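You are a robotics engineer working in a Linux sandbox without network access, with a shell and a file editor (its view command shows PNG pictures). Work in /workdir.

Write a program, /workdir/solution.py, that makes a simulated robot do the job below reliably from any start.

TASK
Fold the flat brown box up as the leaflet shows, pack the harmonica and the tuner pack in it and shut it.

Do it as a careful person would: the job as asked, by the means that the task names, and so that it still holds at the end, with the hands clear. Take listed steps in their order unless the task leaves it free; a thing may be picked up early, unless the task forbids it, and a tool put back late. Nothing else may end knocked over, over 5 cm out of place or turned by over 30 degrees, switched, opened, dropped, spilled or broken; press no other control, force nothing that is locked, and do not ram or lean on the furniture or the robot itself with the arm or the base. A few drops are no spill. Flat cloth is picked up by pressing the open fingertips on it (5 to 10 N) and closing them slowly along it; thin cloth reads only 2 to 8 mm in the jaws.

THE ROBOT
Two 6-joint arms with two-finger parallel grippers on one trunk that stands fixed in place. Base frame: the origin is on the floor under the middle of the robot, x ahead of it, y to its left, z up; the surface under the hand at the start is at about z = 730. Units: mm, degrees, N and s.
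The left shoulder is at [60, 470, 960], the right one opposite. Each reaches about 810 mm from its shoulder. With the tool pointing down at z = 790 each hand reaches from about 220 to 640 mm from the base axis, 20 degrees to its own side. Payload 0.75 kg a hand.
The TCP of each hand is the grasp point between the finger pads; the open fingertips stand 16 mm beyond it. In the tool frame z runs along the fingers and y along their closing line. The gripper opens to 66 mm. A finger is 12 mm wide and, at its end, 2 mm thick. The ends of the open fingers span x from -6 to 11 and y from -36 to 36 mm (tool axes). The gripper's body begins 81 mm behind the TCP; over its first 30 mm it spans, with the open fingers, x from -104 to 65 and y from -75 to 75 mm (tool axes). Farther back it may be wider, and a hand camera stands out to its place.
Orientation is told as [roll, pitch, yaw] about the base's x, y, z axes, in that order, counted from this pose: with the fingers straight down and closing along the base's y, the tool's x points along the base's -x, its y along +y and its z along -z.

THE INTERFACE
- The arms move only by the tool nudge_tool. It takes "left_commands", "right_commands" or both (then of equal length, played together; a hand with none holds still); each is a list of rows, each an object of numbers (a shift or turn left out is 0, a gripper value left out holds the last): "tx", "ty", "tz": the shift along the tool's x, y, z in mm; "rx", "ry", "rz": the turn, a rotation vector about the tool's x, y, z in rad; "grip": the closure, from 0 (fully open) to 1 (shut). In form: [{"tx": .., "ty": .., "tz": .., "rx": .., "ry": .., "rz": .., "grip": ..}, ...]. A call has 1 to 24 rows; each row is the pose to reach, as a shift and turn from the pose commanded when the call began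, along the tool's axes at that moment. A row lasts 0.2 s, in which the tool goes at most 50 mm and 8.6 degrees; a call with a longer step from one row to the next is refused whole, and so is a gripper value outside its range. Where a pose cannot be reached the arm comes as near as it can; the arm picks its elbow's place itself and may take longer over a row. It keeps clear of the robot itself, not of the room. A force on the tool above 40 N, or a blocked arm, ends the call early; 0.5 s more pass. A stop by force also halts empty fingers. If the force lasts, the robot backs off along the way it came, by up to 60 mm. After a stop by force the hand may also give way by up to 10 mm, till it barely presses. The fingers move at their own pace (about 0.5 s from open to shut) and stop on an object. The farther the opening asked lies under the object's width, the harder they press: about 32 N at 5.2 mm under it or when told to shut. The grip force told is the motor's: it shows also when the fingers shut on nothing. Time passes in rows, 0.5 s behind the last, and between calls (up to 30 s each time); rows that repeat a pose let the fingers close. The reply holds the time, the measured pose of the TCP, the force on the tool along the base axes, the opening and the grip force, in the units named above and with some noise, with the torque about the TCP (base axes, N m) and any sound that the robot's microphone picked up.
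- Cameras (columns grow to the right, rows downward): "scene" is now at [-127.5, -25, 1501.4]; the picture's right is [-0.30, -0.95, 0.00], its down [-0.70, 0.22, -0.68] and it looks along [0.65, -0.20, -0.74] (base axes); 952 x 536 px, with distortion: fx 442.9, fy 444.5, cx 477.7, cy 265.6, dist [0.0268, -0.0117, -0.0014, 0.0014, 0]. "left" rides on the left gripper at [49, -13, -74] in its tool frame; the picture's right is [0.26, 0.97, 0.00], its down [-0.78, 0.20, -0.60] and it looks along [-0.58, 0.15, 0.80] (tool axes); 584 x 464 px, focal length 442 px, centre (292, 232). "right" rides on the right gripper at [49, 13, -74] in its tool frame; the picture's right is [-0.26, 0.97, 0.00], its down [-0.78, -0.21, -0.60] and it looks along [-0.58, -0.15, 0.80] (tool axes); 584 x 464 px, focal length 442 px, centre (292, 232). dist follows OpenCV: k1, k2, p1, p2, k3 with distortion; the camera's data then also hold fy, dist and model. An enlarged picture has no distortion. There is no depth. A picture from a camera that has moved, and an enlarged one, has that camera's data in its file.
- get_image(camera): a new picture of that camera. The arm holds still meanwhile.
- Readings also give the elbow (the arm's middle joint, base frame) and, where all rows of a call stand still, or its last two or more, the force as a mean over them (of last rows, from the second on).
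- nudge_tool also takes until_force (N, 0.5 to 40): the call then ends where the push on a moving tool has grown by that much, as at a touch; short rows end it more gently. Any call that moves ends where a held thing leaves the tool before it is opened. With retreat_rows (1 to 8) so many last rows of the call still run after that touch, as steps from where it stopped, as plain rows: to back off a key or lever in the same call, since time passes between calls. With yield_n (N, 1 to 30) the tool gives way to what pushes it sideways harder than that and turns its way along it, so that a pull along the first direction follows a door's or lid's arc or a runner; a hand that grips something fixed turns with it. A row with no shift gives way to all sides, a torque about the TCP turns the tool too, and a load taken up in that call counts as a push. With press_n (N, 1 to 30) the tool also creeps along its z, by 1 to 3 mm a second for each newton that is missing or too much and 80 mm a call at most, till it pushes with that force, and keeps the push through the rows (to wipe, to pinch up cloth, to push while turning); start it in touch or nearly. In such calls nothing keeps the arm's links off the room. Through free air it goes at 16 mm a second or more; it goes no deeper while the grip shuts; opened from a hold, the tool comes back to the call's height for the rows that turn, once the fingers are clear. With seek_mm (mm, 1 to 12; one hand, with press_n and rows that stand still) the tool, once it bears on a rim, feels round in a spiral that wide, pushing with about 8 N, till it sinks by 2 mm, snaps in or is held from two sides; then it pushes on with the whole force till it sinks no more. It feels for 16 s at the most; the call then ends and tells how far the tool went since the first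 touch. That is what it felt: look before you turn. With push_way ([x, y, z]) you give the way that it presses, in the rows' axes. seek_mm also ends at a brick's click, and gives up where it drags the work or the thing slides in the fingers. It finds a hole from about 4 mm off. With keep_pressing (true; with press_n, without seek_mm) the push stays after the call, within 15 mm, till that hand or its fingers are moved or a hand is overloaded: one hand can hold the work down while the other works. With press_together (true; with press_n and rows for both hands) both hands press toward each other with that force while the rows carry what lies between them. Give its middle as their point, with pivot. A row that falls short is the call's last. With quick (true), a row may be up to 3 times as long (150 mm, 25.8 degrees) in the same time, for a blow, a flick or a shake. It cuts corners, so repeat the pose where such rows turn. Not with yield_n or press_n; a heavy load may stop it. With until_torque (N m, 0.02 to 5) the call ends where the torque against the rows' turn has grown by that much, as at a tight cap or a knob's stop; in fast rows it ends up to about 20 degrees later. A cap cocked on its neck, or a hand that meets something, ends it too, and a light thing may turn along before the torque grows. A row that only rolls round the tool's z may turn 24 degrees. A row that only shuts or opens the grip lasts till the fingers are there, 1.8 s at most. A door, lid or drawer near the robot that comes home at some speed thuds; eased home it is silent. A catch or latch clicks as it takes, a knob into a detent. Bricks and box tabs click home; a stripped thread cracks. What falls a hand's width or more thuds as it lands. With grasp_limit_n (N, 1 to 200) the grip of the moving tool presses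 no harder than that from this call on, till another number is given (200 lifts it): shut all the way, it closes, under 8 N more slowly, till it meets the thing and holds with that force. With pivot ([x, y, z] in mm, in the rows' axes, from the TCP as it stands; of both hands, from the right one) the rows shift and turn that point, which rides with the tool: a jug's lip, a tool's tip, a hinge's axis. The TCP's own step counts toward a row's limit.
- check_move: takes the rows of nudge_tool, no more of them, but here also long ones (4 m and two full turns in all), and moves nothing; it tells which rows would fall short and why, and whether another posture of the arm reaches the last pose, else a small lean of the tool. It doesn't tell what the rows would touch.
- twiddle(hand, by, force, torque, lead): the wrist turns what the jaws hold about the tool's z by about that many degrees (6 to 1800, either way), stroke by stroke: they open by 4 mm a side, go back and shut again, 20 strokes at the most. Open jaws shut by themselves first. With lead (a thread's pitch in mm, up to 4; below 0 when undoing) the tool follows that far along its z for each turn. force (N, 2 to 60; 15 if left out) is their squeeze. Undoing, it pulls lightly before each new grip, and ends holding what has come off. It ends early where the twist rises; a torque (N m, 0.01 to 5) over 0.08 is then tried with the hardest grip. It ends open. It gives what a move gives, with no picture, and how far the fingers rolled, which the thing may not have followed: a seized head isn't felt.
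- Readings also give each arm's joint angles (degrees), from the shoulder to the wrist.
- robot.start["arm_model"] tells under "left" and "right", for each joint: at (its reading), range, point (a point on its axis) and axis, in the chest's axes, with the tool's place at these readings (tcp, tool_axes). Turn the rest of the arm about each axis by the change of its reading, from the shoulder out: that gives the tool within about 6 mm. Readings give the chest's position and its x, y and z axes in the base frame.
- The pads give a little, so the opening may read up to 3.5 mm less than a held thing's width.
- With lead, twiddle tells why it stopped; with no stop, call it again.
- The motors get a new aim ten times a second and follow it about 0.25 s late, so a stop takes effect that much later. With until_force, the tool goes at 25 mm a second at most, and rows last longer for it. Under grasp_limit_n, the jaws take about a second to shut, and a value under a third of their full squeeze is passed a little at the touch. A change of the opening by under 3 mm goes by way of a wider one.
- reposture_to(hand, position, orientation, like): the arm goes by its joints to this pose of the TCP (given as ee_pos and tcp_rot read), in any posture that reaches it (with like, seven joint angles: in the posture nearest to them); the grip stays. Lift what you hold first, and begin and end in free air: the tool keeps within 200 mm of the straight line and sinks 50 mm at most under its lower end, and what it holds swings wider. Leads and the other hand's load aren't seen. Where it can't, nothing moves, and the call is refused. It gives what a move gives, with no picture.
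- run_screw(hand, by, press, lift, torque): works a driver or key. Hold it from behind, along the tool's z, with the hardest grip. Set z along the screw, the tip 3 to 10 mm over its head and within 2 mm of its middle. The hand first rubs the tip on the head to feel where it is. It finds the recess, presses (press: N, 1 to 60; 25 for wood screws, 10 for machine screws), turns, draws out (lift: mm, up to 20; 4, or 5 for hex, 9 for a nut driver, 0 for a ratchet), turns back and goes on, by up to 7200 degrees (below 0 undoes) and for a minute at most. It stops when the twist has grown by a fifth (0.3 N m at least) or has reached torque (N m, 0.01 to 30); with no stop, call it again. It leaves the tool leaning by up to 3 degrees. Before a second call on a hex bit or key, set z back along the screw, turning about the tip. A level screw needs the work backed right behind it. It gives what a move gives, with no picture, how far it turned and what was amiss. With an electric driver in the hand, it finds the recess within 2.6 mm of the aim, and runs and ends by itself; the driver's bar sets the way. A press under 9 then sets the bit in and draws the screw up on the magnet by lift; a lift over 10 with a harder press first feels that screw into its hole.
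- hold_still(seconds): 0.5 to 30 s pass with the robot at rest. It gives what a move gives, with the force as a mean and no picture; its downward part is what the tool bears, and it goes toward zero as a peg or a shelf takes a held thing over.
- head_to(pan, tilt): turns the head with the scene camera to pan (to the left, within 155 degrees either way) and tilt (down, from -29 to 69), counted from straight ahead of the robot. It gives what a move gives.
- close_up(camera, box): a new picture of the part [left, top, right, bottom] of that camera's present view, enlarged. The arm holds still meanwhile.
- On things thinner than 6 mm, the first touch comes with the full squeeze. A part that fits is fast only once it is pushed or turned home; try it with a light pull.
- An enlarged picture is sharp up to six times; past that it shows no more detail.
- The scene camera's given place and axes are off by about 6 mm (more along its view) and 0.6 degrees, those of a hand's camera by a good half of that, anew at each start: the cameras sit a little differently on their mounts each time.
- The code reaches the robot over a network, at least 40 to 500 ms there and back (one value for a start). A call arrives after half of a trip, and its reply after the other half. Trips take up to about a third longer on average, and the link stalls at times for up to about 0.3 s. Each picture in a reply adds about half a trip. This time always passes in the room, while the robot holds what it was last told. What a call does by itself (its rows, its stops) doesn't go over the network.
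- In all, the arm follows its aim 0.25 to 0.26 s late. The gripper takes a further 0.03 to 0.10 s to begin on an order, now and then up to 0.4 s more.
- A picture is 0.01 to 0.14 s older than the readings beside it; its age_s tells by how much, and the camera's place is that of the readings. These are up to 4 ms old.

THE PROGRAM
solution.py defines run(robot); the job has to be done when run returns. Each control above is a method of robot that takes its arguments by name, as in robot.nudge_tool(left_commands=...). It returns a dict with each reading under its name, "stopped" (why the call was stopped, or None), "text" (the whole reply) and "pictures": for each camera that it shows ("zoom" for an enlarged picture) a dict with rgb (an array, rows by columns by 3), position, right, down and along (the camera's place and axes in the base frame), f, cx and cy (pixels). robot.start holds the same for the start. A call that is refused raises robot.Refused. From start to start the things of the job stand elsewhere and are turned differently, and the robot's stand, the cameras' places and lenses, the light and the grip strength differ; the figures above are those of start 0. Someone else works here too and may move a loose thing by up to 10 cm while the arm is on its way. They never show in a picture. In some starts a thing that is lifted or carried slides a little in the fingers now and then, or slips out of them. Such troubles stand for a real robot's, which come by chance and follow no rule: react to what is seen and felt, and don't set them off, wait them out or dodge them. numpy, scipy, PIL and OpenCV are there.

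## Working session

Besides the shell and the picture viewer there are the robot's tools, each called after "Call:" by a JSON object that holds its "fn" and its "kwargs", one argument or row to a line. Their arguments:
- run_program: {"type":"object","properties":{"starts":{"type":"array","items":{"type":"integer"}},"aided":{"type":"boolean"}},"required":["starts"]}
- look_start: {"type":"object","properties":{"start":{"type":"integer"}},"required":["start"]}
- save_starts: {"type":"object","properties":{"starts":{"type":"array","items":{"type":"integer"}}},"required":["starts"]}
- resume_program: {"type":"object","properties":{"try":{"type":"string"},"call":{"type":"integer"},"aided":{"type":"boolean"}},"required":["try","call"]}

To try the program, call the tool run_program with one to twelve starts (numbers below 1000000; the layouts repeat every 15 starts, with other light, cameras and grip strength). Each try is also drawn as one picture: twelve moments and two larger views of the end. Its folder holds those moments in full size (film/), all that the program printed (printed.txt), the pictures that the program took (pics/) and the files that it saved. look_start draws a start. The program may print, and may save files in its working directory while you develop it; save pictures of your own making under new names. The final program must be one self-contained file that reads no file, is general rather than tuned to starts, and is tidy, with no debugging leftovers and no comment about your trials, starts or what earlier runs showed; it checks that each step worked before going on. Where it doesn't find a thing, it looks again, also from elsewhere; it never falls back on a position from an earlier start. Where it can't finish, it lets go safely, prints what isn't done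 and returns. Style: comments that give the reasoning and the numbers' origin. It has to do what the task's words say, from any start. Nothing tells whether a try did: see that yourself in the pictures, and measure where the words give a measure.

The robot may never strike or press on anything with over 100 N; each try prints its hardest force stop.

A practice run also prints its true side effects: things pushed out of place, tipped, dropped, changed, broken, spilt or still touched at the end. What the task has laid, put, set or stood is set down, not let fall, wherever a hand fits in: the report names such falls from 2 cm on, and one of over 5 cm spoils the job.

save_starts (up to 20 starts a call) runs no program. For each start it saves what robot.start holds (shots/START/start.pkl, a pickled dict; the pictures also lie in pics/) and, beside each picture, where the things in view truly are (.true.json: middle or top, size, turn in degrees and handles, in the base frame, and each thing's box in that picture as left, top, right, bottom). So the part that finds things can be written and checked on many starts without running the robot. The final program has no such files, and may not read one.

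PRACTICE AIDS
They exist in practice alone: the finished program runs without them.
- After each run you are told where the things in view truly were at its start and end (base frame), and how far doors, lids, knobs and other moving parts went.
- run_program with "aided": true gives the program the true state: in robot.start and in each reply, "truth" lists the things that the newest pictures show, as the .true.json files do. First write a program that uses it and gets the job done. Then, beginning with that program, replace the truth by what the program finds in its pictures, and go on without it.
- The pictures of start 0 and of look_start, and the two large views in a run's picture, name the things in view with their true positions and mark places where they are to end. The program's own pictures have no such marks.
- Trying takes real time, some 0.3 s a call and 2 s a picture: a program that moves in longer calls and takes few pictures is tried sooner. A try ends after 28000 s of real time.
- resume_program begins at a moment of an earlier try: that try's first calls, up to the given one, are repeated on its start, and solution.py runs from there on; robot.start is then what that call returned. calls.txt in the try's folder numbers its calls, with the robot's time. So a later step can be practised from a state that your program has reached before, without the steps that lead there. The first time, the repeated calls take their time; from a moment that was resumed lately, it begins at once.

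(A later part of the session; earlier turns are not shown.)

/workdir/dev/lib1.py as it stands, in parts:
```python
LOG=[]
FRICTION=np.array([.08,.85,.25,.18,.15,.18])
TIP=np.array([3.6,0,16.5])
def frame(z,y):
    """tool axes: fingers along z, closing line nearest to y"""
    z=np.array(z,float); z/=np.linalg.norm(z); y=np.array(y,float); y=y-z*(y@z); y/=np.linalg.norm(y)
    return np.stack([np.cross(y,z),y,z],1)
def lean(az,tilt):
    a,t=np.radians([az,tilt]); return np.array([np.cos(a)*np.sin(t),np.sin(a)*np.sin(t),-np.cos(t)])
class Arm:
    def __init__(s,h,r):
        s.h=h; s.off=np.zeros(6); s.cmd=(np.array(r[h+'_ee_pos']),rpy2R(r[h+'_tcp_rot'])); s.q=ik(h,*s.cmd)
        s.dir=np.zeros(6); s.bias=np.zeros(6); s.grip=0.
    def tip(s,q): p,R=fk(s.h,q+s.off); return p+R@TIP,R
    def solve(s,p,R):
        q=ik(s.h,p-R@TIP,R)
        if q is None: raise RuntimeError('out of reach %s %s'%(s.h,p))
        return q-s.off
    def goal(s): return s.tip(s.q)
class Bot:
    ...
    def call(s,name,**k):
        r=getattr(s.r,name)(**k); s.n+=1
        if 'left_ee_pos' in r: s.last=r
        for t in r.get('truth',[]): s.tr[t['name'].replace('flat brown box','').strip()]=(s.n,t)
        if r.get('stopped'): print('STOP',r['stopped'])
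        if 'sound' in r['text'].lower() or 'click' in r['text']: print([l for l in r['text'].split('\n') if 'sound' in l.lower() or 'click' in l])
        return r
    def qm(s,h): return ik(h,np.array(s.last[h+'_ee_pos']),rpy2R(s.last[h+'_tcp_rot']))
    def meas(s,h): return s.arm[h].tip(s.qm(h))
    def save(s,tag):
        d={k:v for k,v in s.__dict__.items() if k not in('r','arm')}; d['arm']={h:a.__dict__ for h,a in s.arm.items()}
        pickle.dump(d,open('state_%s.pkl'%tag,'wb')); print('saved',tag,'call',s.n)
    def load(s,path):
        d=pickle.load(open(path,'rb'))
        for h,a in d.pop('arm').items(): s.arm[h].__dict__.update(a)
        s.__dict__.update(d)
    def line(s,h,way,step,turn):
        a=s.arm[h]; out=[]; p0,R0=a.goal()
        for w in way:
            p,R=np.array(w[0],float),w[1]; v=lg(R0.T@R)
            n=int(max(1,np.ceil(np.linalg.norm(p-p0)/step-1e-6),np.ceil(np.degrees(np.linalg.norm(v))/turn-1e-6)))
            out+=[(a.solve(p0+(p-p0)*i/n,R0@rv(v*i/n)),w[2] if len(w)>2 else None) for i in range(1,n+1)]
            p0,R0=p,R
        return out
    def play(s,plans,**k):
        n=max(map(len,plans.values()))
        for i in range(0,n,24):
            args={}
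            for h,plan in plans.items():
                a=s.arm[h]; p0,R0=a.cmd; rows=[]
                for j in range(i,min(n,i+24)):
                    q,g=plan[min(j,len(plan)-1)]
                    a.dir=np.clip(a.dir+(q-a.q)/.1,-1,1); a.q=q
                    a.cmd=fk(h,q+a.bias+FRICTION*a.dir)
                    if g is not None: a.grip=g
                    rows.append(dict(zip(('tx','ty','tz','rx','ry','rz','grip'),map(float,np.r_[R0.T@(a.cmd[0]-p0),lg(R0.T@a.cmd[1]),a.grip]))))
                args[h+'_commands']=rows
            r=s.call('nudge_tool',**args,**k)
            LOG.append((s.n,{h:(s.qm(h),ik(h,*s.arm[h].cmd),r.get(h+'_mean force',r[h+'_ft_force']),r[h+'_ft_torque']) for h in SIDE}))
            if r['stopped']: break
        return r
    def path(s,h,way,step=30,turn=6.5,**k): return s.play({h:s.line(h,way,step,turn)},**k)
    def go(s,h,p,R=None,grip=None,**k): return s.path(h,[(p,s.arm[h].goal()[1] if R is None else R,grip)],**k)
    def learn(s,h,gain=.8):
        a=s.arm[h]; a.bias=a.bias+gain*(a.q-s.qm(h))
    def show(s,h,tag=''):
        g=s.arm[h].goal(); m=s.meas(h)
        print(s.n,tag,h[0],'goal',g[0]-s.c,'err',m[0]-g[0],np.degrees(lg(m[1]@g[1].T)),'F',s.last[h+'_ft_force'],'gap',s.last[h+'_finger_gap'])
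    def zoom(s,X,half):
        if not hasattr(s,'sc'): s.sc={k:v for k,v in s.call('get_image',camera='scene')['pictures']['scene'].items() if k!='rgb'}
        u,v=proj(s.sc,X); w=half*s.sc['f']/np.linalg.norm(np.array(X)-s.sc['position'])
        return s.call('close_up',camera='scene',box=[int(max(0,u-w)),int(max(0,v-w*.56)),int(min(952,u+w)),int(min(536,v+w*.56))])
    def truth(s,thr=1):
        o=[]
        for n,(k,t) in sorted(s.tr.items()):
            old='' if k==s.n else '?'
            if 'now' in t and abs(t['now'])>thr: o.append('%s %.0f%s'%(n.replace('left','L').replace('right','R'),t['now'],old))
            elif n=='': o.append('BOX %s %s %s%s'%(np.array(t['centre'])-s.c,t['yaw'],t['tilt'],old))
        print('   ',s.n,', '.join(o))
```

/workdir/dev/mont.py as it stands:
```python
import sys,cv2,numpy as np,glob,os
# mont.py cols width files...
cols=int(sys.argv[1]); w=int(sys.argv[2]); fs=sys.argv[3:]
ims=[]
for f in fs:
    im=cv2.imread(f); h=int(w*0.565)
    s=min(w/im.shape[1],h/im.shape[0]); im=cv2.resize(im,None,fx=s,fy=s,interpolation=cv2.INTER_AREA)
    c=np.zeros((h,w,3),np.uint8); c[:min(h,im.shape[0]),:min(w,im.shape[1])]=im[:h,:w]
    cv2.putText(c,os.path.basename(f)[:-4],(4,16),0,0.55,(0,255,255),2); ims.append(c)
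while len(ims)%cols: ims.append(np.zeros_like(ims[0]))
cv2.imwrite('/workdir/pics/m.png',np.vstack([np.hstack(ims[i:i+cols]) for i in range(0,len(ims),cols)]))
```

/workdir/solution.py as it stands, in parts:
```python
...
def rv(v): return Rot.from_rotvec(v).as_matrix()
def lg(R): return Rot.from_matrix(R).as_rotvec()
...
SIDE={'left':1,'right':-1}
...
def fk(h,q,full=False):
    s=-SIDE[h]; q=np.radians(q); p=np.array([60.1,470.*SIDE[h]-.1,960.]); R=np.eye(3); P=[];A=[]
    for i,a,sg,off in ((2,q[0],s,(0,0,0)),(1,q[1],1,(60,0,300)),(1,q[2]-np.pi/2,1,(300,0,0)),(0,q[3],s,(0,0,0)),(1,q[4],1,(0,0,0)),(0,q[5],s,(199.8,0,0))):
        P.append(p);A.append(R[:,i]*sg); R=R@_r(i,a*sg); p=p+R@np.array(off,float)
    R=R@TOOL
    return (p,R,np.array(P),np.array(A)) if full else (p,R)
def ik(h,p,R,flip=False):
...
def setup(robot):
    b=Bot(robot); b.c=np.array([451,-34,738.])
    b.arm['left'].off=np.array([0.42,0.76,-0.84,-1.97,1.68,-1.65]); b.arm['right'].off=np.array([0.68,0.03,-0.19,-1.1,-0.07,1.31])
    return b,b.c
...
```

```bash
cd /workdir; cat > dev/e3.py <<'E'
def run(robot):
    b,c=setup(robot); rng=np.random.default_rng(0)
    b.call('head_to',pan=0,tilt=52)
    Rr=frame(lean(70,35),[-1,0,0])
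    b.go('left',c+[-100,150,200],frame(lean(-90,30),[1,0,0])); b.learn('left')
    b.go('right',c+[0,-50,60],Rr,grip=1); b.learn('right')
    b.go('right',c+[0,-50,8]); a=b.arm['right']; q0=a.q.copy()
    p,R,P,A=fk('right',q0,True); J=np.cross(A,p+R@TIP-P)/1000
    K=np.array([1.2,4,3,.3,.7,.3])
    for F in ([0,0,-5],[0,0,-10],[0,0,-15],[0,0,-20],[5,0,-20],[-5,0,-20],[0,5,-20],[0,-5,-20],[0,0,-25],[0,0,-15],[0,0,-5],[0,0,-20]):
        q=q0+J@F/K; b.play({'right':[(q,None)]*4})
    b.show('right')
    def see(tag,at):
        b.zoom(c+[-110,70,10],90); p,R=b.meas('left'); p=p+at-c
        print(tag,b.last['left_ft_force'],p,end=''); b.truth()
    # A: corner first under the near side
    Rl=frame(lean(-90,42),[1,0,0])@rv([0,0,np.radians(-55)])
    if (Rl@[0,1,0])[2]<0: Rl=frame(lean(-90,42),[1,0,0])@rv([0,0,np.radians(55)])
    at=Rl@(np.array([8.7,-34.5,16.5])-TIP); print(Rl.round(2)*100)
    def P(x,y,z): return c+[x,y,z]-at
    b.go('left',P(-150,30,30),Rl); b.learn('left')
    b.go('left',P(-147,30,4)); b.go('left',P(-147,30,-1)); see('A0',at)
    for k in (15,30,40):
        b.go('left',P(-139.5+k,30+k*.4,-1),step=5); see('A%d'%k,at)
    b.go('left',P(-139.5+35,44,12),step=5); see('Aup',at)
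    b.go('left',P(-155,30,12)); b.go('left',P(-155,30,60)); see('Aoff',at)
    # B: flat under the end of the ear
    Rl=frame(lean(-90,45),[0,-1,1]); at=Rl@(np.array([3.6,-34.5,16.5])-TIP)
    b.go('left',P(-108,150,30),Rl); b.learn('left')
    b.go('left',P(-108,146,4)); b.go('left',P(-108,146,-1)); see('B0',at)
    for k in (10,20,30):
        b.go('left',P(-108,137.6-k,-1),step=5); see('B%d'%k,at)
    b.go('left',P(-108,137.6-30,12),step=5); see('Bup',at)
    b.save('a')
    pickle.dump(LOG,open('log.pkl','wb'))
E
sed -i "s/r\[h+'_ft_force'\],r\[h+'_ft_torque'\]/r.get(h+'_mean force',r[h+'_ft_force']),r[h+'_ft_torque']/" dev/lib1.py
cat dev/{lib0,kin,lib1,setup0,e3}.py > solution.py
```

```text
(no output)
```

Call:
{"fn": "run_program", "kwargs": {
  "starts": [0],
  "aided": true
}}

```text
start 0: the program crashed; ended at 17 s after 10 calls; force stops 0; side effects: gear box is still touched; picture: runs/012_start0/film.png
truly, at the start (base frame, mm): flat brown box middle [451.0, -34.0, 739.0], turned -180.0 degrees; harmonica middle [517.0, 221.0, 748.0], turned 159.0 degrees; flat brown box inside top [451.0, -36.0, 741.0], turned -180.0 degrees; tuner pack middle [549.0, -430.0, 749.0], turned 180.0 degrees; flat brown box right lid wing middle [350.0, -249.0, 739.0], turned to 0.0 degrees (shut 90.0, open 0.0); flat brown box right back ear middle [339.0, -142.0, 739.0], turned to 0.0 degrees (shut 90.0, open 0.0); flat brown box lid middle [452.0, -245.0, 739.0], turned to 0.0 degrees (shut 90.0, open 0.0); flat brown box back wall middle [452.0, -142.0, 739.0], turned to -0.0 degrees (shut 90.0, open 0.0); black work board middle [452.0, -112.0, 734.0], turned -90.0 degrees; flat brown box right side middle [338.0, -34.0, 739.0], turned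 to -0.0 degrees (shut 90.0, open 0.0); flat brown box lid flap middle [453.0, -344.0, 739.0], turned to 0.0 degrees (shut 90.0, open 0.0); flat brown box left lid wing middle [555.0, -248.0, 739.0], turned to 0.0 degrees (shut 90.0, open 0.0); flat brown box left back ear middle [565.0, -141.0, 739.0], turned to 0.0 degrees (shut 90.0, open 0.0); flat brown box right front ear middle [338.0, 73.0, 739.0], turned to -0.0 degrees (shut 90.0, open 0.0); flat brown box left side middle [564.0, -33.0, 739.0], turned to -0.0 degrees (shut 90.0, open 0.0); flat brown box front wall middle [451.0, 74.0, 739.0], turned to -0.0 degrees (shut 90.0, open 0.0)
truly, at the end (base frame, mm): flat brown box middle [451.0, -35.0, 739.0], turned -180.0 degrees; harmonica middle [517.0, 221.0, 748.0], turned 159.0 degrees; flat brown box inside top [451.0, -36.0, 741.0], turned -180.0 degrees; tuner pack middle [549.0, -430.0, 749.0], turned 180.0 degrees; black work board middle [452.0, -112.0, 734.0], turned -90.0 degrees; flat brown box back wall middle [451.0, -143.0, 739.0], turned to 0.1 degrees (shut 90.0, open 0.0); flat brown box right back ear middle [338.0, -143.0, 740.0], turned to 0.1 degrees (shut 90.0, open 0.0); flat brown box right side middle [338.0, -35.0, 740.0], turned to 0.1 degrees (shut 90.0, open 0.0); flat brown box left side middle [564.0, -34.0, 740.0], turned to 0.1 degrees (shut 90.0, open 0.0); flat brown box lid middle [452.0, -246.0, 740.0], turned to -0.1 degrees (shut 90.0, open 0.0); flat brown box front wall middle [450.0, 74.0, 739.0], turned to -0.0 degrees (shut 90.0, open 0.0); flat brown box right lid wing middle [349.0, -250.0, 740.0], turned to 0.0 degrees (shut 90.0, open 0.0); flat brown box wall top middle [450.0, 104.0, 740.0], turned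 to -0.0 degrees (shut 90.0, open 0.0); flat brown box right front ear middle [337.0, 73.0, 740.0], turned to -0.0 degrees (shut 90.0, open 0.0); flat brown box left front ear middle [563.0, 73.0, 740.0], turned to -0.0 degrees (shut 90.0, open 0.0); flat brown box inner wall middle [450.0, 133.0, 740.0], turned to -0.0 degrees (shut 90.0, open 0.0)
truly, parts that move: flat brown box right lid wing turns from 90 (shut) to 0 (open) degrees: 0 at the start, 0 to 0 on the way, 0 at the end; flat brown box right back ear turns from 90 (shut) to 0 (open) degrees: 0 at the start, 0 to 0.1 on the way, 0.1 at the end; flat brown box lid turns from 90 (shut) to 0 (open) degrees: 0 at the start, -0.1 to 0 on the way, -0.1 at the end; flat brown box back wall turns from 90 (shut) to 0 (open) degrees: -0 at the start, -0 to 0.1 on the way, 0.1 at the end; flat brown box right side turns from 90 (shut) to 0 (open) degrees: -0 at the start, -0 to 0.1 on the way, 0.1 at the end; flat brown box lid flap turns from 90 (shut) to 0 (open) degrees: 0 at the start, 0 to 0 on the way, 0 at the end; flat brown box left lid wing turns from 90 (shut) to 0 (open) degrees: 0 at the start, 0 to 0 on the way, 0 at the end; flat brown box left back ear turns from 90 (shut) to 0 (open) degrees: 0 at the start, 0 to 0.1 on the way, 0.1 at the end
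Traceback (most recent call last):
  File "solution.py", line 175, in run
    q=q0+J@F/K; b.play({'right':[(q,None)]*4})
                ~~~~~~^^^^^^^^^^^^^^^^^^^^^^^^
  File "solution.py", line 139, in play
    r=s.call('nudge_tool',**args,**k)
  File "solution.py", line 103, in call
    r=getattr(s.r,name)(**k); s.n+=1
Refused: row 1 steps farther than a row can; nothing moved
```

```bash
cd /workdir; python3 - <<'E'
s=open('dev/lib1.py').read()
i=s.index("    def play(");j=s.index("    def path(")
s=s[:i]+'''    def play(s,plans,**k):
        n=max(map(len,plans.values())); seq=[]; last={h:s.arm[h].cmd+(s.arm[h].grip,) for h in plans}
        for j in range(n):
            new={}
            for h,plan in plans.items():
                a=s.arm[h]; q,g,*F=plan[min(j,len(plan)-1)]
                a.dir=np.clip(a.dir+(q-a.q)/.1,-1,1); a.q=q
                if g is not None: a.grip=g
                if F: a.F=np.array(F[0],float)
                p,R,P,A=fk(h,q,True); tau=np.cross(A,p+R@TIP-P)@a.F/1000
                new[h]=fk(h,q+a.bias+FRICTION*a.dir+tau/STIFF)+(a.grip,)
            m=int(max(max(np.linalg.norm(new[h][0]-last[h][0])/48,np.degrees(np.linalg.norm(lg(last[h][1].T@new[h][1])))/8.3) for h in plans))+1
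            for i in range(1,m+1):
                seq.append({h:(last[h][0]+(new[h][0]-last[h][0])*i/m,last[h][1]@rv(lg(last[h][1].T@new[h][1])*i/m),new[h][2]) for h in plans})
            last=new
        for i in range(0,len(seq),24):
            args={}
            for h in plans:
                a=s.arm[h]; p0,R0=a.cmd
                args[h+'_commands']=[dict(zip(('tx','ty','tz','rx','ry','rz','grip'),map(float,np.r_[R0.T@(w[h][0]-p0),lg(R0.T@w[h][1]),w[h][2]]))) for w in seq[i:i+24]]
                a.cmd=seq[i:i+24][-1][h][:2]
            r=s.call('nudge_tool',**args,**k)
            LOG.append((s.n,{h:(s.qm(h),ik(h,*s.arm[h].cmd),r.get(h+'_mean force',r[h+'_ft_force']),r[h+'_ft_torque']) for h in SIDE}))
            if r['stopped']: break
        return r
'''+s[j:]
s=s.replace("s.grip=0.","s.grip=0.; s.F=np.zeros(3)").replace("TIP=np","STIFF=np.array([1.2,4,3,.3,.7,.3])\nTIP=np")
open('dev/lib1.py','w').write(s)
E
sed -i "s/q=q0+J@F\/K; b.play({'right':\[(q,None)\]\*4})/b.play({'right':[(q0,None,F)]*4})/" dev/e3.py
cat dev/{lib0,kin,lib1,setup0,e3}.py > solution.py
```

```text
(no output)
```

Call:
{"fn": "run_program", "kwargs": {
  "starts": [0],
  "aided": true
}}

```text
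start 0: the program ran to its end; ended at 47 s after 44 calls; force stops 0; side effects: gear box is still touched; picture: runs/013_start0/film.png
truly, at the start (base frame, mm): flat brown box middle [451.0, -34.0, 739.0], turned -180.0 degrees; harmonica middle [517.0, 221.0, 748.0], turned 159.0 degrees; flat brown box inside top [451.0, -36.0, 741.0], turned -180.0 degrees; tuner pack middle [549.0, -430.0, 749.0], turned 180.0 degrees; flat brown box right lid wing middle [350.0, -249.0, 739.0], turned to 0.0 degrees (shut 90.0, open 0.0); flat brown box right back ear middle [339.0, -142.0, 739.0], turned to 0.0 degrees (shut 90.0, open 0.0); flat brown box lid middle [452.0, -245.0, 739.0], turned to 0.0 degrees (shut 90.0, open 0.0); flat brown box back wall middle [452.0, -142.0, 739.0], turned to -0.0 degrees (shut 90.0, open 0.0); black work board middle [452.0, -112.0, 734.0], turned -90.0 degrees; flat brown box right side middle [338.0, -34.0, 739.0], turned to -0.0 degrees (shut 90.0, open 0.0); flat brown box lid flap middle [453.0, -344.0, 739.0], turned to 0.0 degrees (shut 90.0, open 0.0); flat brown box left lid wing middle [555.0, -248.0, 739.0], turned to 0.0 degrees (shut 90.0, open 0.0); flat brown box left back ear middle [565.0, -141.0, 739.0], turned to 0.0 degrees (shut 90.0, open 0.0); flat brown box right front ear middle [338.0, 73.0, 739.0], turned to -0.0 degrees (shut 90.0, open 0.0); flat brown box left side middle [564.0, -33.0, 739.0], turned to -0.0 degrees (shut 90.0, open 0.0); flat brown box front wall middle [451.0, 74.0, 739.0], turned to -0.0 degrees (shut 90.0, open 0.0)
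truly, at the end (base frame, mm): flat brown box middle [451.0, -36.0, 739.0], turned 180.0 degrees; harmonica middle [517.0, 221.0, 748.0], turned 159.0 degrees; flat brown box inside top [451.0, -38.0, 741.0], turned 180.0 degrees; tuner pack middle [549.0, -430.0, 749.0], turned 180.0 degrees; black work board middle [452.0, -112.0, 734.0], turned -90.0 degrees; flat brown box back wall middle [451.0, -144.0, 739.0], turned to 0.1 degrees (shut 90.0, open 0.0); flat brown box right front ear middle [338.0, 72.0, 740.0], turned to -0.0 degrees (shut 90.0, open 0.0); flat brown box right side middle [338.0, -36.0, 740.0], turned to 0.5 degrees (shut 90.0, open 0.0); flat brown box right back ear middle [338.0, -143.0, 740.0], turned to 0.1 degrees (shut 90.0, open 0.0); flat brown box front wall middle [451.0, 72.0, 739.0], turned to -0.0 degrees (shut 90.0, open 0.0); flat brown box left side middle [564.0, -36.0, 740.0], turned to 0.1 degrees (shut 90.0, open 0.0); flat brown box wall top middle [451.0, 102.0, 739.0], turned to -0.0 degrees (shut 90.0, open 0.0); flat brown box inner wall middle [451.0, 132.0, 739.0], turned to -0.0 degrees (shut 90.0, open 0.0); flat brown box lid middle [450.0, -247.0, 739.0], turned to -0.1 degrees (shut 90.0, open 0.0); flat brown box right lid wing middle [348.0, -250.0, 739.0], turned to 0.0 degrees (shut 90.0, open 0.0); flat brown box left lid wing middle [553.0, -251.0, 739.0], turned to -0.0 degrees (shut 90.0, open 0.0)
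truly, parts that move: flat brown box right lid wing turns from 90 (shut) to 0 (open) degrees: 0 at the start, 0 to 0 on the way, 0 at the end; flat brown box right back ear turns from 90 (shut) to 0 (open) degrees: 0 at the start, 0 to 0.1 on the way, 0.1 at the end; flat brown box lid turns from 90 (shut) to 0 (open) degrees: 0 at the start, -0.1 to 0 on the way, -0.1 at the end; flat brown box back wall turns from 90 (shut) to 0 (open) degrees: -0 at the start, -0 to 0.1 on the way, 0.1 at the end; flat brown box right side turns from 90 (shut) to 0 (open) degrees: -0 at the start, -0 to 5.7 on the way, 0.5 at the end; flat brown box lid flap turns from 90 (shut) to 0 (open) degrees: 0 at the start, 0 to 0 on the way, 0 at the end; flat brown box left lid wing turns from 90 (shut) to 0 (open) degrees: 0 at the start, 0 to 0 on the way, -0 at the end; flat brown box left back ear turns from 90 (shut) to 0 (open) degrees: 0 at the start, 0 to 0.1 on the way, 0.1 at the end
16  r goal [ -0. -50.   8.] err [ 0.8 -0.7 -2.7] [-0.9 -0.8  1. ] F [5.0, 6.8, 20.0] gap 0.0
[[ 82.  57.   0.]
 [ 43. -61. -67.]
 [-38.  55. -74.]]
A0 [-0.1, 1.5, 1.7] [-143.8   29.     1.5]    21 BOX [ 0. -1.  1.] -180.0 0
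A15 [-10.1, 9.9, 8.7] [-142.5   28.3   -1. ]    23 BOX [ 0. -1.  1.] -180.0 0
A30 [-14.2, 11.3, 10.4] [-142.4   28.    -1.4]    25 BOX [ 0. -1.  1.] -180.0 0
A40 [-16.6, 12.0, 12.7] [-142.1   27.6   -1.8]    27 BOX [ 0. -1.  1.] -180.0 0
Aup [-7.1, -2.8, -4.5] [-141.8   27.7    3.4]    29 BOX [ 0. -1.  1.] -180.0 0, R side 6
Aoff [1.1, -1.1, -3.7] [-154.6   30.2   62.7]    32 BOX [ 0. -2.  1.] 180.0 0
B0 [2.3, -0.9, -2.1] [-127.    79.6   48. ]    36 BOX [ 0. -2.  1.] 180.0 0
B10 [-2.5, 2.1, 2.3] [-118.7   70.    46.6]    38 BOX [ 0. -2.  1.] 180.0 0
B20 [-2.4, 3.1, 1.9] [-111.5   65.9   39.4]    40 BOX [ 0. -2.  1.] 180.0 0
B30 [-2.8, 1.6, 1.9] [-111.7   65.7   39.1]    42 BOX [ 0. -2.  1.] 180.0 0
Bup [1.9, -1.6, -1.3] [-95.5  83.   36.2]    44 BOX [ 0. -2.  1.] 180.0 0
saved a call 44
```

```bash
cd /workdir; cat > /tmp/t.py <<'E'
for f in('lib0','kin'): exec(open(f'/workdir/dev/{f}.py').read())
np.set_printoptions(precision=2)
L=pickle.load(open('runs/013_start0/log.pkl','rb'))
for n,d in L:
    h='right' if n<=16 else 'left'
    q,qc,F,M=d[h]; p,R,P,A=fk(h,q,True)
    if 3<=n<=16 or n in(19,22,24,26,28): print(n,np.array([A[j]@(np.cross(p-P[j],F)/1000+M) for j in range(6)]),q-qc,np.round(F,1))
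    if n in(33,35): print(n,q.round(),qc.round())
E
python3 /tmp/t.py;  python3 dev/mont.py 3 600 $(ls runs/013_start0/pics/*zoom.png | sed -n '1p;4,5p')
```

```text
3 [ 0.51 -0.15  0.85 -0.11  0.56 -0.05] [ 0.18 -0.19  0.54  0.52 -0.31 -0.73] [-2.9 -1.7  1.3]
4 [ 0.37 -0.17  0.75 -0.1   0.45 -0.03] [ 0.1  -0.06  0.01  0.    0.25 -0.28] [-2.5 -1.6  1.5]
5 [ 0.17 -3.34 -2.23  0.4  -0.14  0.07] [ 0.17 -0.55 -0.64 -0.34  0.01  0.82] [0.7 1.3 5.6]
6 [ 0.19 -5.64 -3.73  0.5  -0.28 -0.04] [ 0.2  -1.23 -1.18 -0.08 -0.08  0.91] [1.4 1.7 9.5]
7 [ 0.64 -9.68 -6.63  0.95 -0.65 -0.01] [ 0.3  -1.9  -1.84 -0.58 -0.15  1.22] [ 2.4  4.1 16. ]
8 [  0.39 -12.45  -8.6    1.2   -1.03  -0.  ] [ 0.28 -2.58 -2.35 -0.02 -0.17  1.08] [ 3.8  4.9 20.4]
9 [  2.45 -12.5   -4.9    0.94   1.18   0.07] [ 1.93 -2.37 -1.78 -0.15  1.05  1.27] [-7.8 -1.3 26. ]
10 [ -2.4  -14.74 -11.31   1.35  -2.54  -0.02] [-1.4  -2.79 -2.86  0.26 -1.41  0.71] [10.5  4.4 22.6]
11 [ -2.1  -12.17  -6.5    0.57  -1.02  -0.16] [-1.51 -2.38 -1.93 -0.53 -0.22  0.48] [ 1.7 -3.8 22.7]
12 [  2.38 -16.7   -9.8    1.6    0.     0.06] [ 1.87 -2.74 -2.7   1.19  0.38  0.7 ] [-1.2  5.  30. ]
13 [  0.12 -18.34 -10.58   1.43  -0.72  -0.02] [ 0.24 -3.24 -2.82  0.69 -0.15  0.67] [ 1.1  1.4 33.2]
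14 [ -0.31 -11.91  -5.65   0.71  -0.12  -0.04] [ 0.15 -1.89 -1.67  0.43  0.04 -0.09] [-2.  -2.7 23.3]
15 [-0.48 -5.1  -1.93  0.21  0.01 -0.01] [ 0.11 -0.55 -0.55 -0.09  0.17  0.27] [-1.8 -2.9 10.7]
16 [  0.16 -12.59  -9.48   1.33  -1.19   0.03] [ 0.25 -2.69 -1.89  1.65 -0.54 -0.46] [ 6.3  6.5 19.7]
19 [-0.3  -0.68 -0.04 -0.02  0.06 -0.02] [-0.13 -0.71  0.06 -1.09  0.37  0.8 ] [-0.1  1.5  1.7]
22 [ 2.13 -1.75  2.97 -0.23  1.93  0.28] [ 1.89 -0.76  0.8   0.22  0.41  0.84] [-10.1   9.9   8.7]
24 [ 3.74 -1.81  3.98 -0.24  2.96  0.43] [ 3.32 -0.83  0.99  0.03  0.94  1.88] [-14.2  11.3  10.4]
26 [ 4.7  -2.6   4.11 -0.16  3.61  0.51] [ 4.2  -0.81  1.03 -0.09  1.48  2.71] [-16.6  12.   12.7]
28 [4.11 3.14 2.45 0.14 1.59 0.38] [ 3.59  2.06 -0.11  0.21  1.17  1.54] [-7.1 -2.8 -4.5]
33 [  49.   29.  109.   79.   26. -176.] [ 38.  26. 119.  90.  32. 143.]
35 [  49.   28.  109.   77.   26. -175.] [ 31.  33. 125. 106.  37.  30.]
```

View /workdir/pics/m.png

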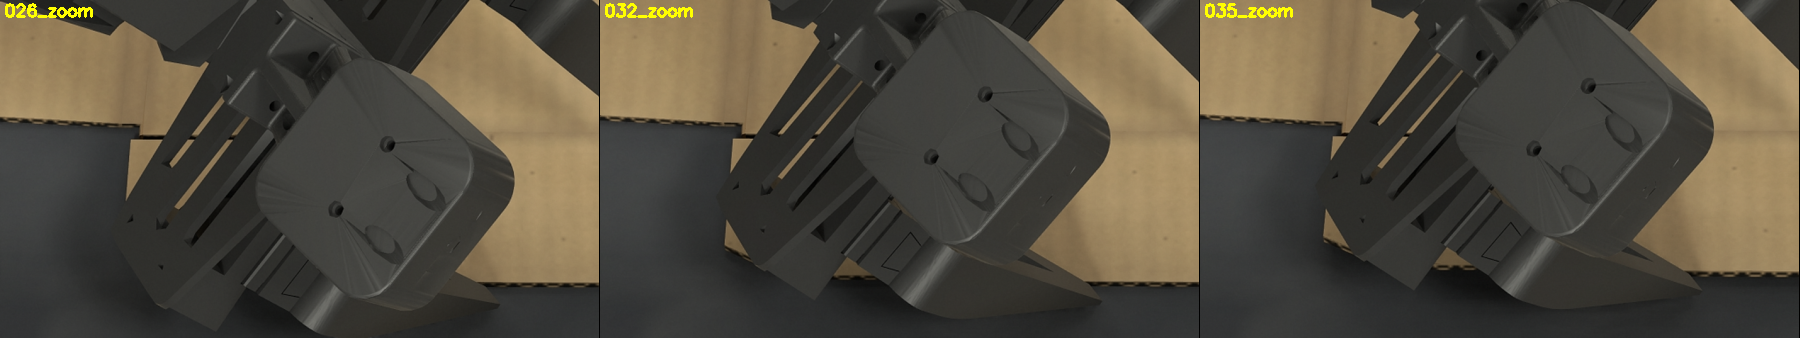

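```bash
cd /workdir; sed -i 's/STIFF=np.array(\[1.2,4,3,.3,.7,.3\])/STIFF=np.array([1.2,4.8,3.7,1.2,1.8,.3])/' dev/lib1.py
python3 - <<'E'
s=open('/workdir/dev/lib1.py').read()
s=s.replace("R0@rv(v*i/n)),w[2] if len(w)>2 else None) for i in range(1,n+1)]\n            p0,R0=p,R","R0@rv(v*i/n)),w[2] if len(w)>2 else None,F0+(F-F0)*i/n) for i in range(1,n+1)]\n            p0,R0,F0=p,R,F")
s=s.replace("out=[]; p0,R0=a.goal()","out=[]; p0,R0=a.goal(); F0=a.F").replace("v=lg(R0.T@R)\n            n=int(max(1,","v=lg(R0.T@R); F=np.array(w[3] if len(w)>3 else (0,0,0),float)\n            n=int(max(1,np.ceil(np.linalg.norm(F-F0)/4),")
s=s.replace("def go(s,h,p,R=None,grip=None,**k): return s.path(h,[(p,s.arm[h].goal()[1] if R is None else R,grip)],**k)","def go(s,h,p,R=None,grip=None,F=(0,0,0),**k): return s.path(h,[(p,s.arm[h].goal()[1] if R is None else R,grip,F)],**k)")
s=s.replace("        return q-s.off","        if abs(q[5])>172 or abs(q[3])>172 or q[1]>69 or q[4]>124: print('LIMIT',s.h,q)\n        return q-s.off")
open('/workdir/dev/lib1.py','w').write(s)
E
cat > dev/e3.py <<'E'
def run(robot):
    b,c=setup(robot)
    b.call('head_to',pan=0,tilt=52)
    Rr=frame(lean(70,35),[-1,0,0])
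    b.go('left',c+[-100,150,200],frame(lean(-90,30),[1,0,0])); b.learn('left')
    b.go('right',c+[0,-50,60],Rr,grip=1); b.learn('right')
    b.go('right',c+[0,-50,7]); b.go('right',c+[0,-50,6],F=[-3,0,-22]); b.show('right')
    Rl=rv([0,-np.radians(20),0])@frame(lean(-90,30),[1,0,0])
    at=Rl@(np.array([8.7,-33,16.5])-TIP)
    def P(x,z,y=30): return c+[x,y,z]-at
    def A(a,r=42): t=np.radians(a); return P(-86.5-r*np.cos(t)-1.5*np.sin(t),1.5+r*np.sin(t))
    def see(tag):
        b.zoom(c+[-90,0,20],130); p,R=b.meas('left'); p=p+at-c
        print(tag,b.last['t'],b.last['left_ft_force'],p,end=''); b.truth()
    b.go('left',P(-146,30),Rl); b.learn('left')
    b.go('left',P(-145,4)); b.go('left',P(-145,0),F=[0,0,-2]); see('down')
    b.go('left',P(-140,0),F=[13,0,-3]); see('push')
    p=b.meas('left')[0]+at-c; r=-86.5-p[0]; way=[]
    for a in range(3,61,3):
        t=np.radians(a); u=np.array([-np.cos(t),0,np.sin(t)]); w=np.array([np.sin(t),0,np.cos(t)])
        way.append((P(-86.5+r*u[0],p[2]+r*u[2],p[1]),Rl,None,-13*u+w*min(3,a*.2)))
    b.path('left',way); see('lifted')
    b.path('left',[(A(60,54),Rl),(A(60,66),Rl)]); see('free')
    b.path('left',[(A(t,68),Rl) for t in(45,30,15,5)]+[(A(8),Rl)]); see('under')
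    back=10
    for a,nb in ((70,30),(90,40),(110,50),(130,60)):
        b.path('left',[(A(t),Rl) for t in range(back,a+1,10)],step=8); see('at %d'%a)
        b.path('left',[(A(t),Rl) for t in range(a,nb-1,-10)],step=8); see('back'); back=nb
        b.call('hold_still',seconds=10); see('later')
    b.save('a')
E
cat dev/{lib0,kin,lib1,setup0,e3}.py > solution.py
```

```text
(no output)
```

Call:
{"fn": "run_program", "kwargs": {
  "starts": [0],
  "aided": true
}}

```text
start 0: the program ran to its end; ended at 86 s after 42 calls; force stops 0; side effects: gear box is still touched; picture: runs/014_start0/film.png
truly, at the start (base frame, mm): flat brown box middle [451.0, -34.0, 739.0], turned -180.0 degrees; harmonica middle [517.0, 221.0, 748.0], turned 159.0 degrees; flat brown box inside top [451.0, -36.0, 741.0], turned -180.0 degrees; tuner pack middle [549.0, -430.0, 749.0], turned 180.0 degrees; flat brown box right lid wing middle [350.0, -249.0, 739.0], turned to 0.0 degrees (shut 90.0, open 0.0); flat brown box right back ear middle [339.0, -142.0, 739.0], turned to 0.0 degrees (shut 90.0, open 0.0); flat brown box lid middle [452.0, -245.0, 739.0], turned to 0.0 degrees (shut 90.0, open 0.0); flat brown box back wall middle [452.0, -142.0, 739.0], turned to -0.0 degrees (shut 90.0, open 0.0); black work board middle [452.0, -112.0, 734.0], turned -90.0 degrees; flat brown box right side middle [338.0, -34.0, 739.0], turned to -0.0 degrees (shut 90.0, open 0.0); flat brown box lid flap middle [453.0, -344.0, 739.0], turned to 0.0 degrees (shut 90.0, open 0.0); flat brown box left lid wing middle [555.0, -248.0, 739.0], turned to 0.0 degrees (shut 90.0, open 0.0); flat brown box left back ear middle [565.0, -141.0, 739.0], turned to 0.0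 degrees (shut 90.0, open 0.0); flat brown box right front ear middle [338.0, 73.0, 739.0], turned to -0.0 degrees (shut 90.0, open 0.0); flat brown box left side middle [564.0, -33.0, 739.0], turned to -0.0 degrees (shut 90.0, open 0.0); flat brown box front wall middle [451.0, 74.0, 739.0], turned to -0.0 degrees (shut 90.0, open 0.0)
truly, at the end (base frame, mm): flat brown box middle [450.0, -34.0, 739.0], turned 179.0 degrees; harmonica middle [517.0, 221.0, 748.0], turned 159.0 degrees; tuner pack middle [549.0, -430.0, 749.0], turned 180.0 degrees; black work board middle [451.0, -112.0, 734.0], turned -90.0 degrees; flat brown box back wall middle [449.0, -143.0, 739.0], turned to 0.1 degrees (shut 90.0, open 0.0); flat brown box right side middle [337.0, -33.0, 740.0], turned to 0.1 degrees (shut 90.0, open 0.0); flat brown box right front ear middle [338.0, 74.0, 740.0], turned to -0.0 degrees (shut 90.0, open 0.0); flat brown box right back ear middle [336.0, -141.0, 740.0], turned to 0.1 degrees (shut 90.0, open 0.0); flat brown box left side middle [563.0, -36.0, 740.0], turned to 0.1 degrees (shut 90.0, open 0.0); flat brown box front wall middle [451.0, 74.0, 739.0], turned to -0.0 degrees (shut 90.0, open 0.0); flat brown box wall top middle [451.0, 104.0, 740.0], turned to -0.0 degrees (shut 90.0, open 0.0); flat brown box lid middle [447.0, -246.0, 740.0], turned to -0.1 degrees (shut 90.0, open 0.0); flat brown box inner wall middle [452.0, 133.0, 740.0], turned to -0.0 degrees (shut 90.0, open 0.0); flat brown box right lid wing middle [345.0, -248.0, 740.0], turned to -0.0 degrees (shut 90.0, open 0.0); flat brown box left lid wing middle [550.0, -250.0, 740.0], turned to -0.0 degrees (shut 90.0, open 0.0); flat brown box left front ear middle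 [564.0, 72.0, 740.0], turned to -0.0 degrees (shut 90.0, open 0.0)
truly, parts that move: flat brown box right lid wing turns from 90 (shut) to 0 (open) degrees: 0 at the start, 0 to 0 on the way, -0 at the end; flat brown box right back ear turns from 90 (shut) to 0 (open) degrees: 0 at the start, 0 to 0.1 on the way, 0.1 at the end; flat brown box lid turns from 90 (shut) to 0 (open) degrees: 0 at the start, -0.1 to 0 on the way, -0.1 at the end; flat brown box back wall turns from 90 (shut) to 0 (open) degrees: -0 at the start, -0 to 0.1 on the way, 0.1 at the end; flat brown box right side turns from 90 (shut) to 0 (open) degrees: -0 at the start, -0 to 0.1 on the way, 0.1 at the end; flat brown box lid flap turns from 90 (shut) to 0 (open) degrees: 0 at the start, 0 to 0 on the way, 0 at the end; flat brown box left lid wing turns from 90 (shut) to 0 (open) degrees: 0 at the start, 0 to 0 on the way, -0 at the end; flat brown box left back ear turns from 90 (shut) to 0 (open) degrees: 0 at the start, 0 to 0.1 on the way, 0.1 at the end
5  r goal [ -0. -50.   6.] err [ 1.   0.2 -0.7] [-0.1 -0.2  0. ] F [6.9, 3.2, 20.4] gap 0.0
down 15.0 [0.2, 0.0, 1.7] [-143.3   27.9    1.2]    10 BOX [0. 0. 1.] -180.0 0
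push 16.7 [-14.4, 8.2, 7.7] [-139.3   31.3   -0.8]    12 BOX [0. 0. 1.] -180.0 0
lifted 21.5 [0.4, -0.2, -3.3] [-88.2  55.4  33.4]    14 BOX [0. 0. 1.] 180.0 0
free 23.3 [2.7, -4.0, -2.6] [-119.5   29.3   59.8]    16 BOX [0. 0. 1.] 180.0 0
under 25.1 [-1.8, 2.9, 0.5] [-129.8   29.4    4.6]    18 BOX [0. 0. 1.] 180.0 0
at 70 27.2 [-1.1, 1.0, 0.4] [-104.6   30.7   38. ]    20 BOX [ 0. -1.  1.] 180.0 0
back 29.0 [0.4, 0.1, 2.0] [-122.3   28.    24.1]    22 BOX [ 0. -1.  1.] 180.0 0
later 39.7 [-0.1, -0.2, 0.7] [-123.2   29.3   21.5]    24 BOX [ 0. -1.  1.] 180.0 0
at 90 41.8 [-2.8, 3.3, 0.5] [-88.   29.1  44. ]    26 BOX [ 0. -1.  1.] 180.0 0
back 43.8 [0.8, -0.2, 0.9] [-118.2   28.9   29.3]    28 BOX [ 0. -1.  1.] 180.0 0
later 54.5 [-0.1, 1.4, 0.3] [-119.4   29.7   26.5]    30 BOX [-1. -1.  1.] 180.0 0
at 110 57.1 [-2.9, 3.1, 1.1] [-75.2  30.1  39.1]    32 BOX [-1. -1.  1.] 180.0 0
back 59.3 [2.2, -2.2, -1.4] [-113.1   31.    32.3]    34 BOX [-1. -1.  1.] 179.0 0
later 70.0 [0.9, -1.0, -1.4] [-113.7   31.4   32.6]    36 BOX [-1. -1.  1.] 179.0 0
at 130 72.6 [-2.9, 3.6, 2.0] [-61.8  29.3  32.3]    38 BOX [-1. -1.  1.] 179.0 0
back 74.9 [3.2, -3.2, -2.8] [-108.4   29.1   37.9]    40 BOX [-1. -1.  1.] 179.0 0
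later 85.6 [2.5, -2.1, -1.9] [-108.8   28.9   40.1]    42 BOX [-1.  0.  1.] 179.0 0
saved a call 42
```

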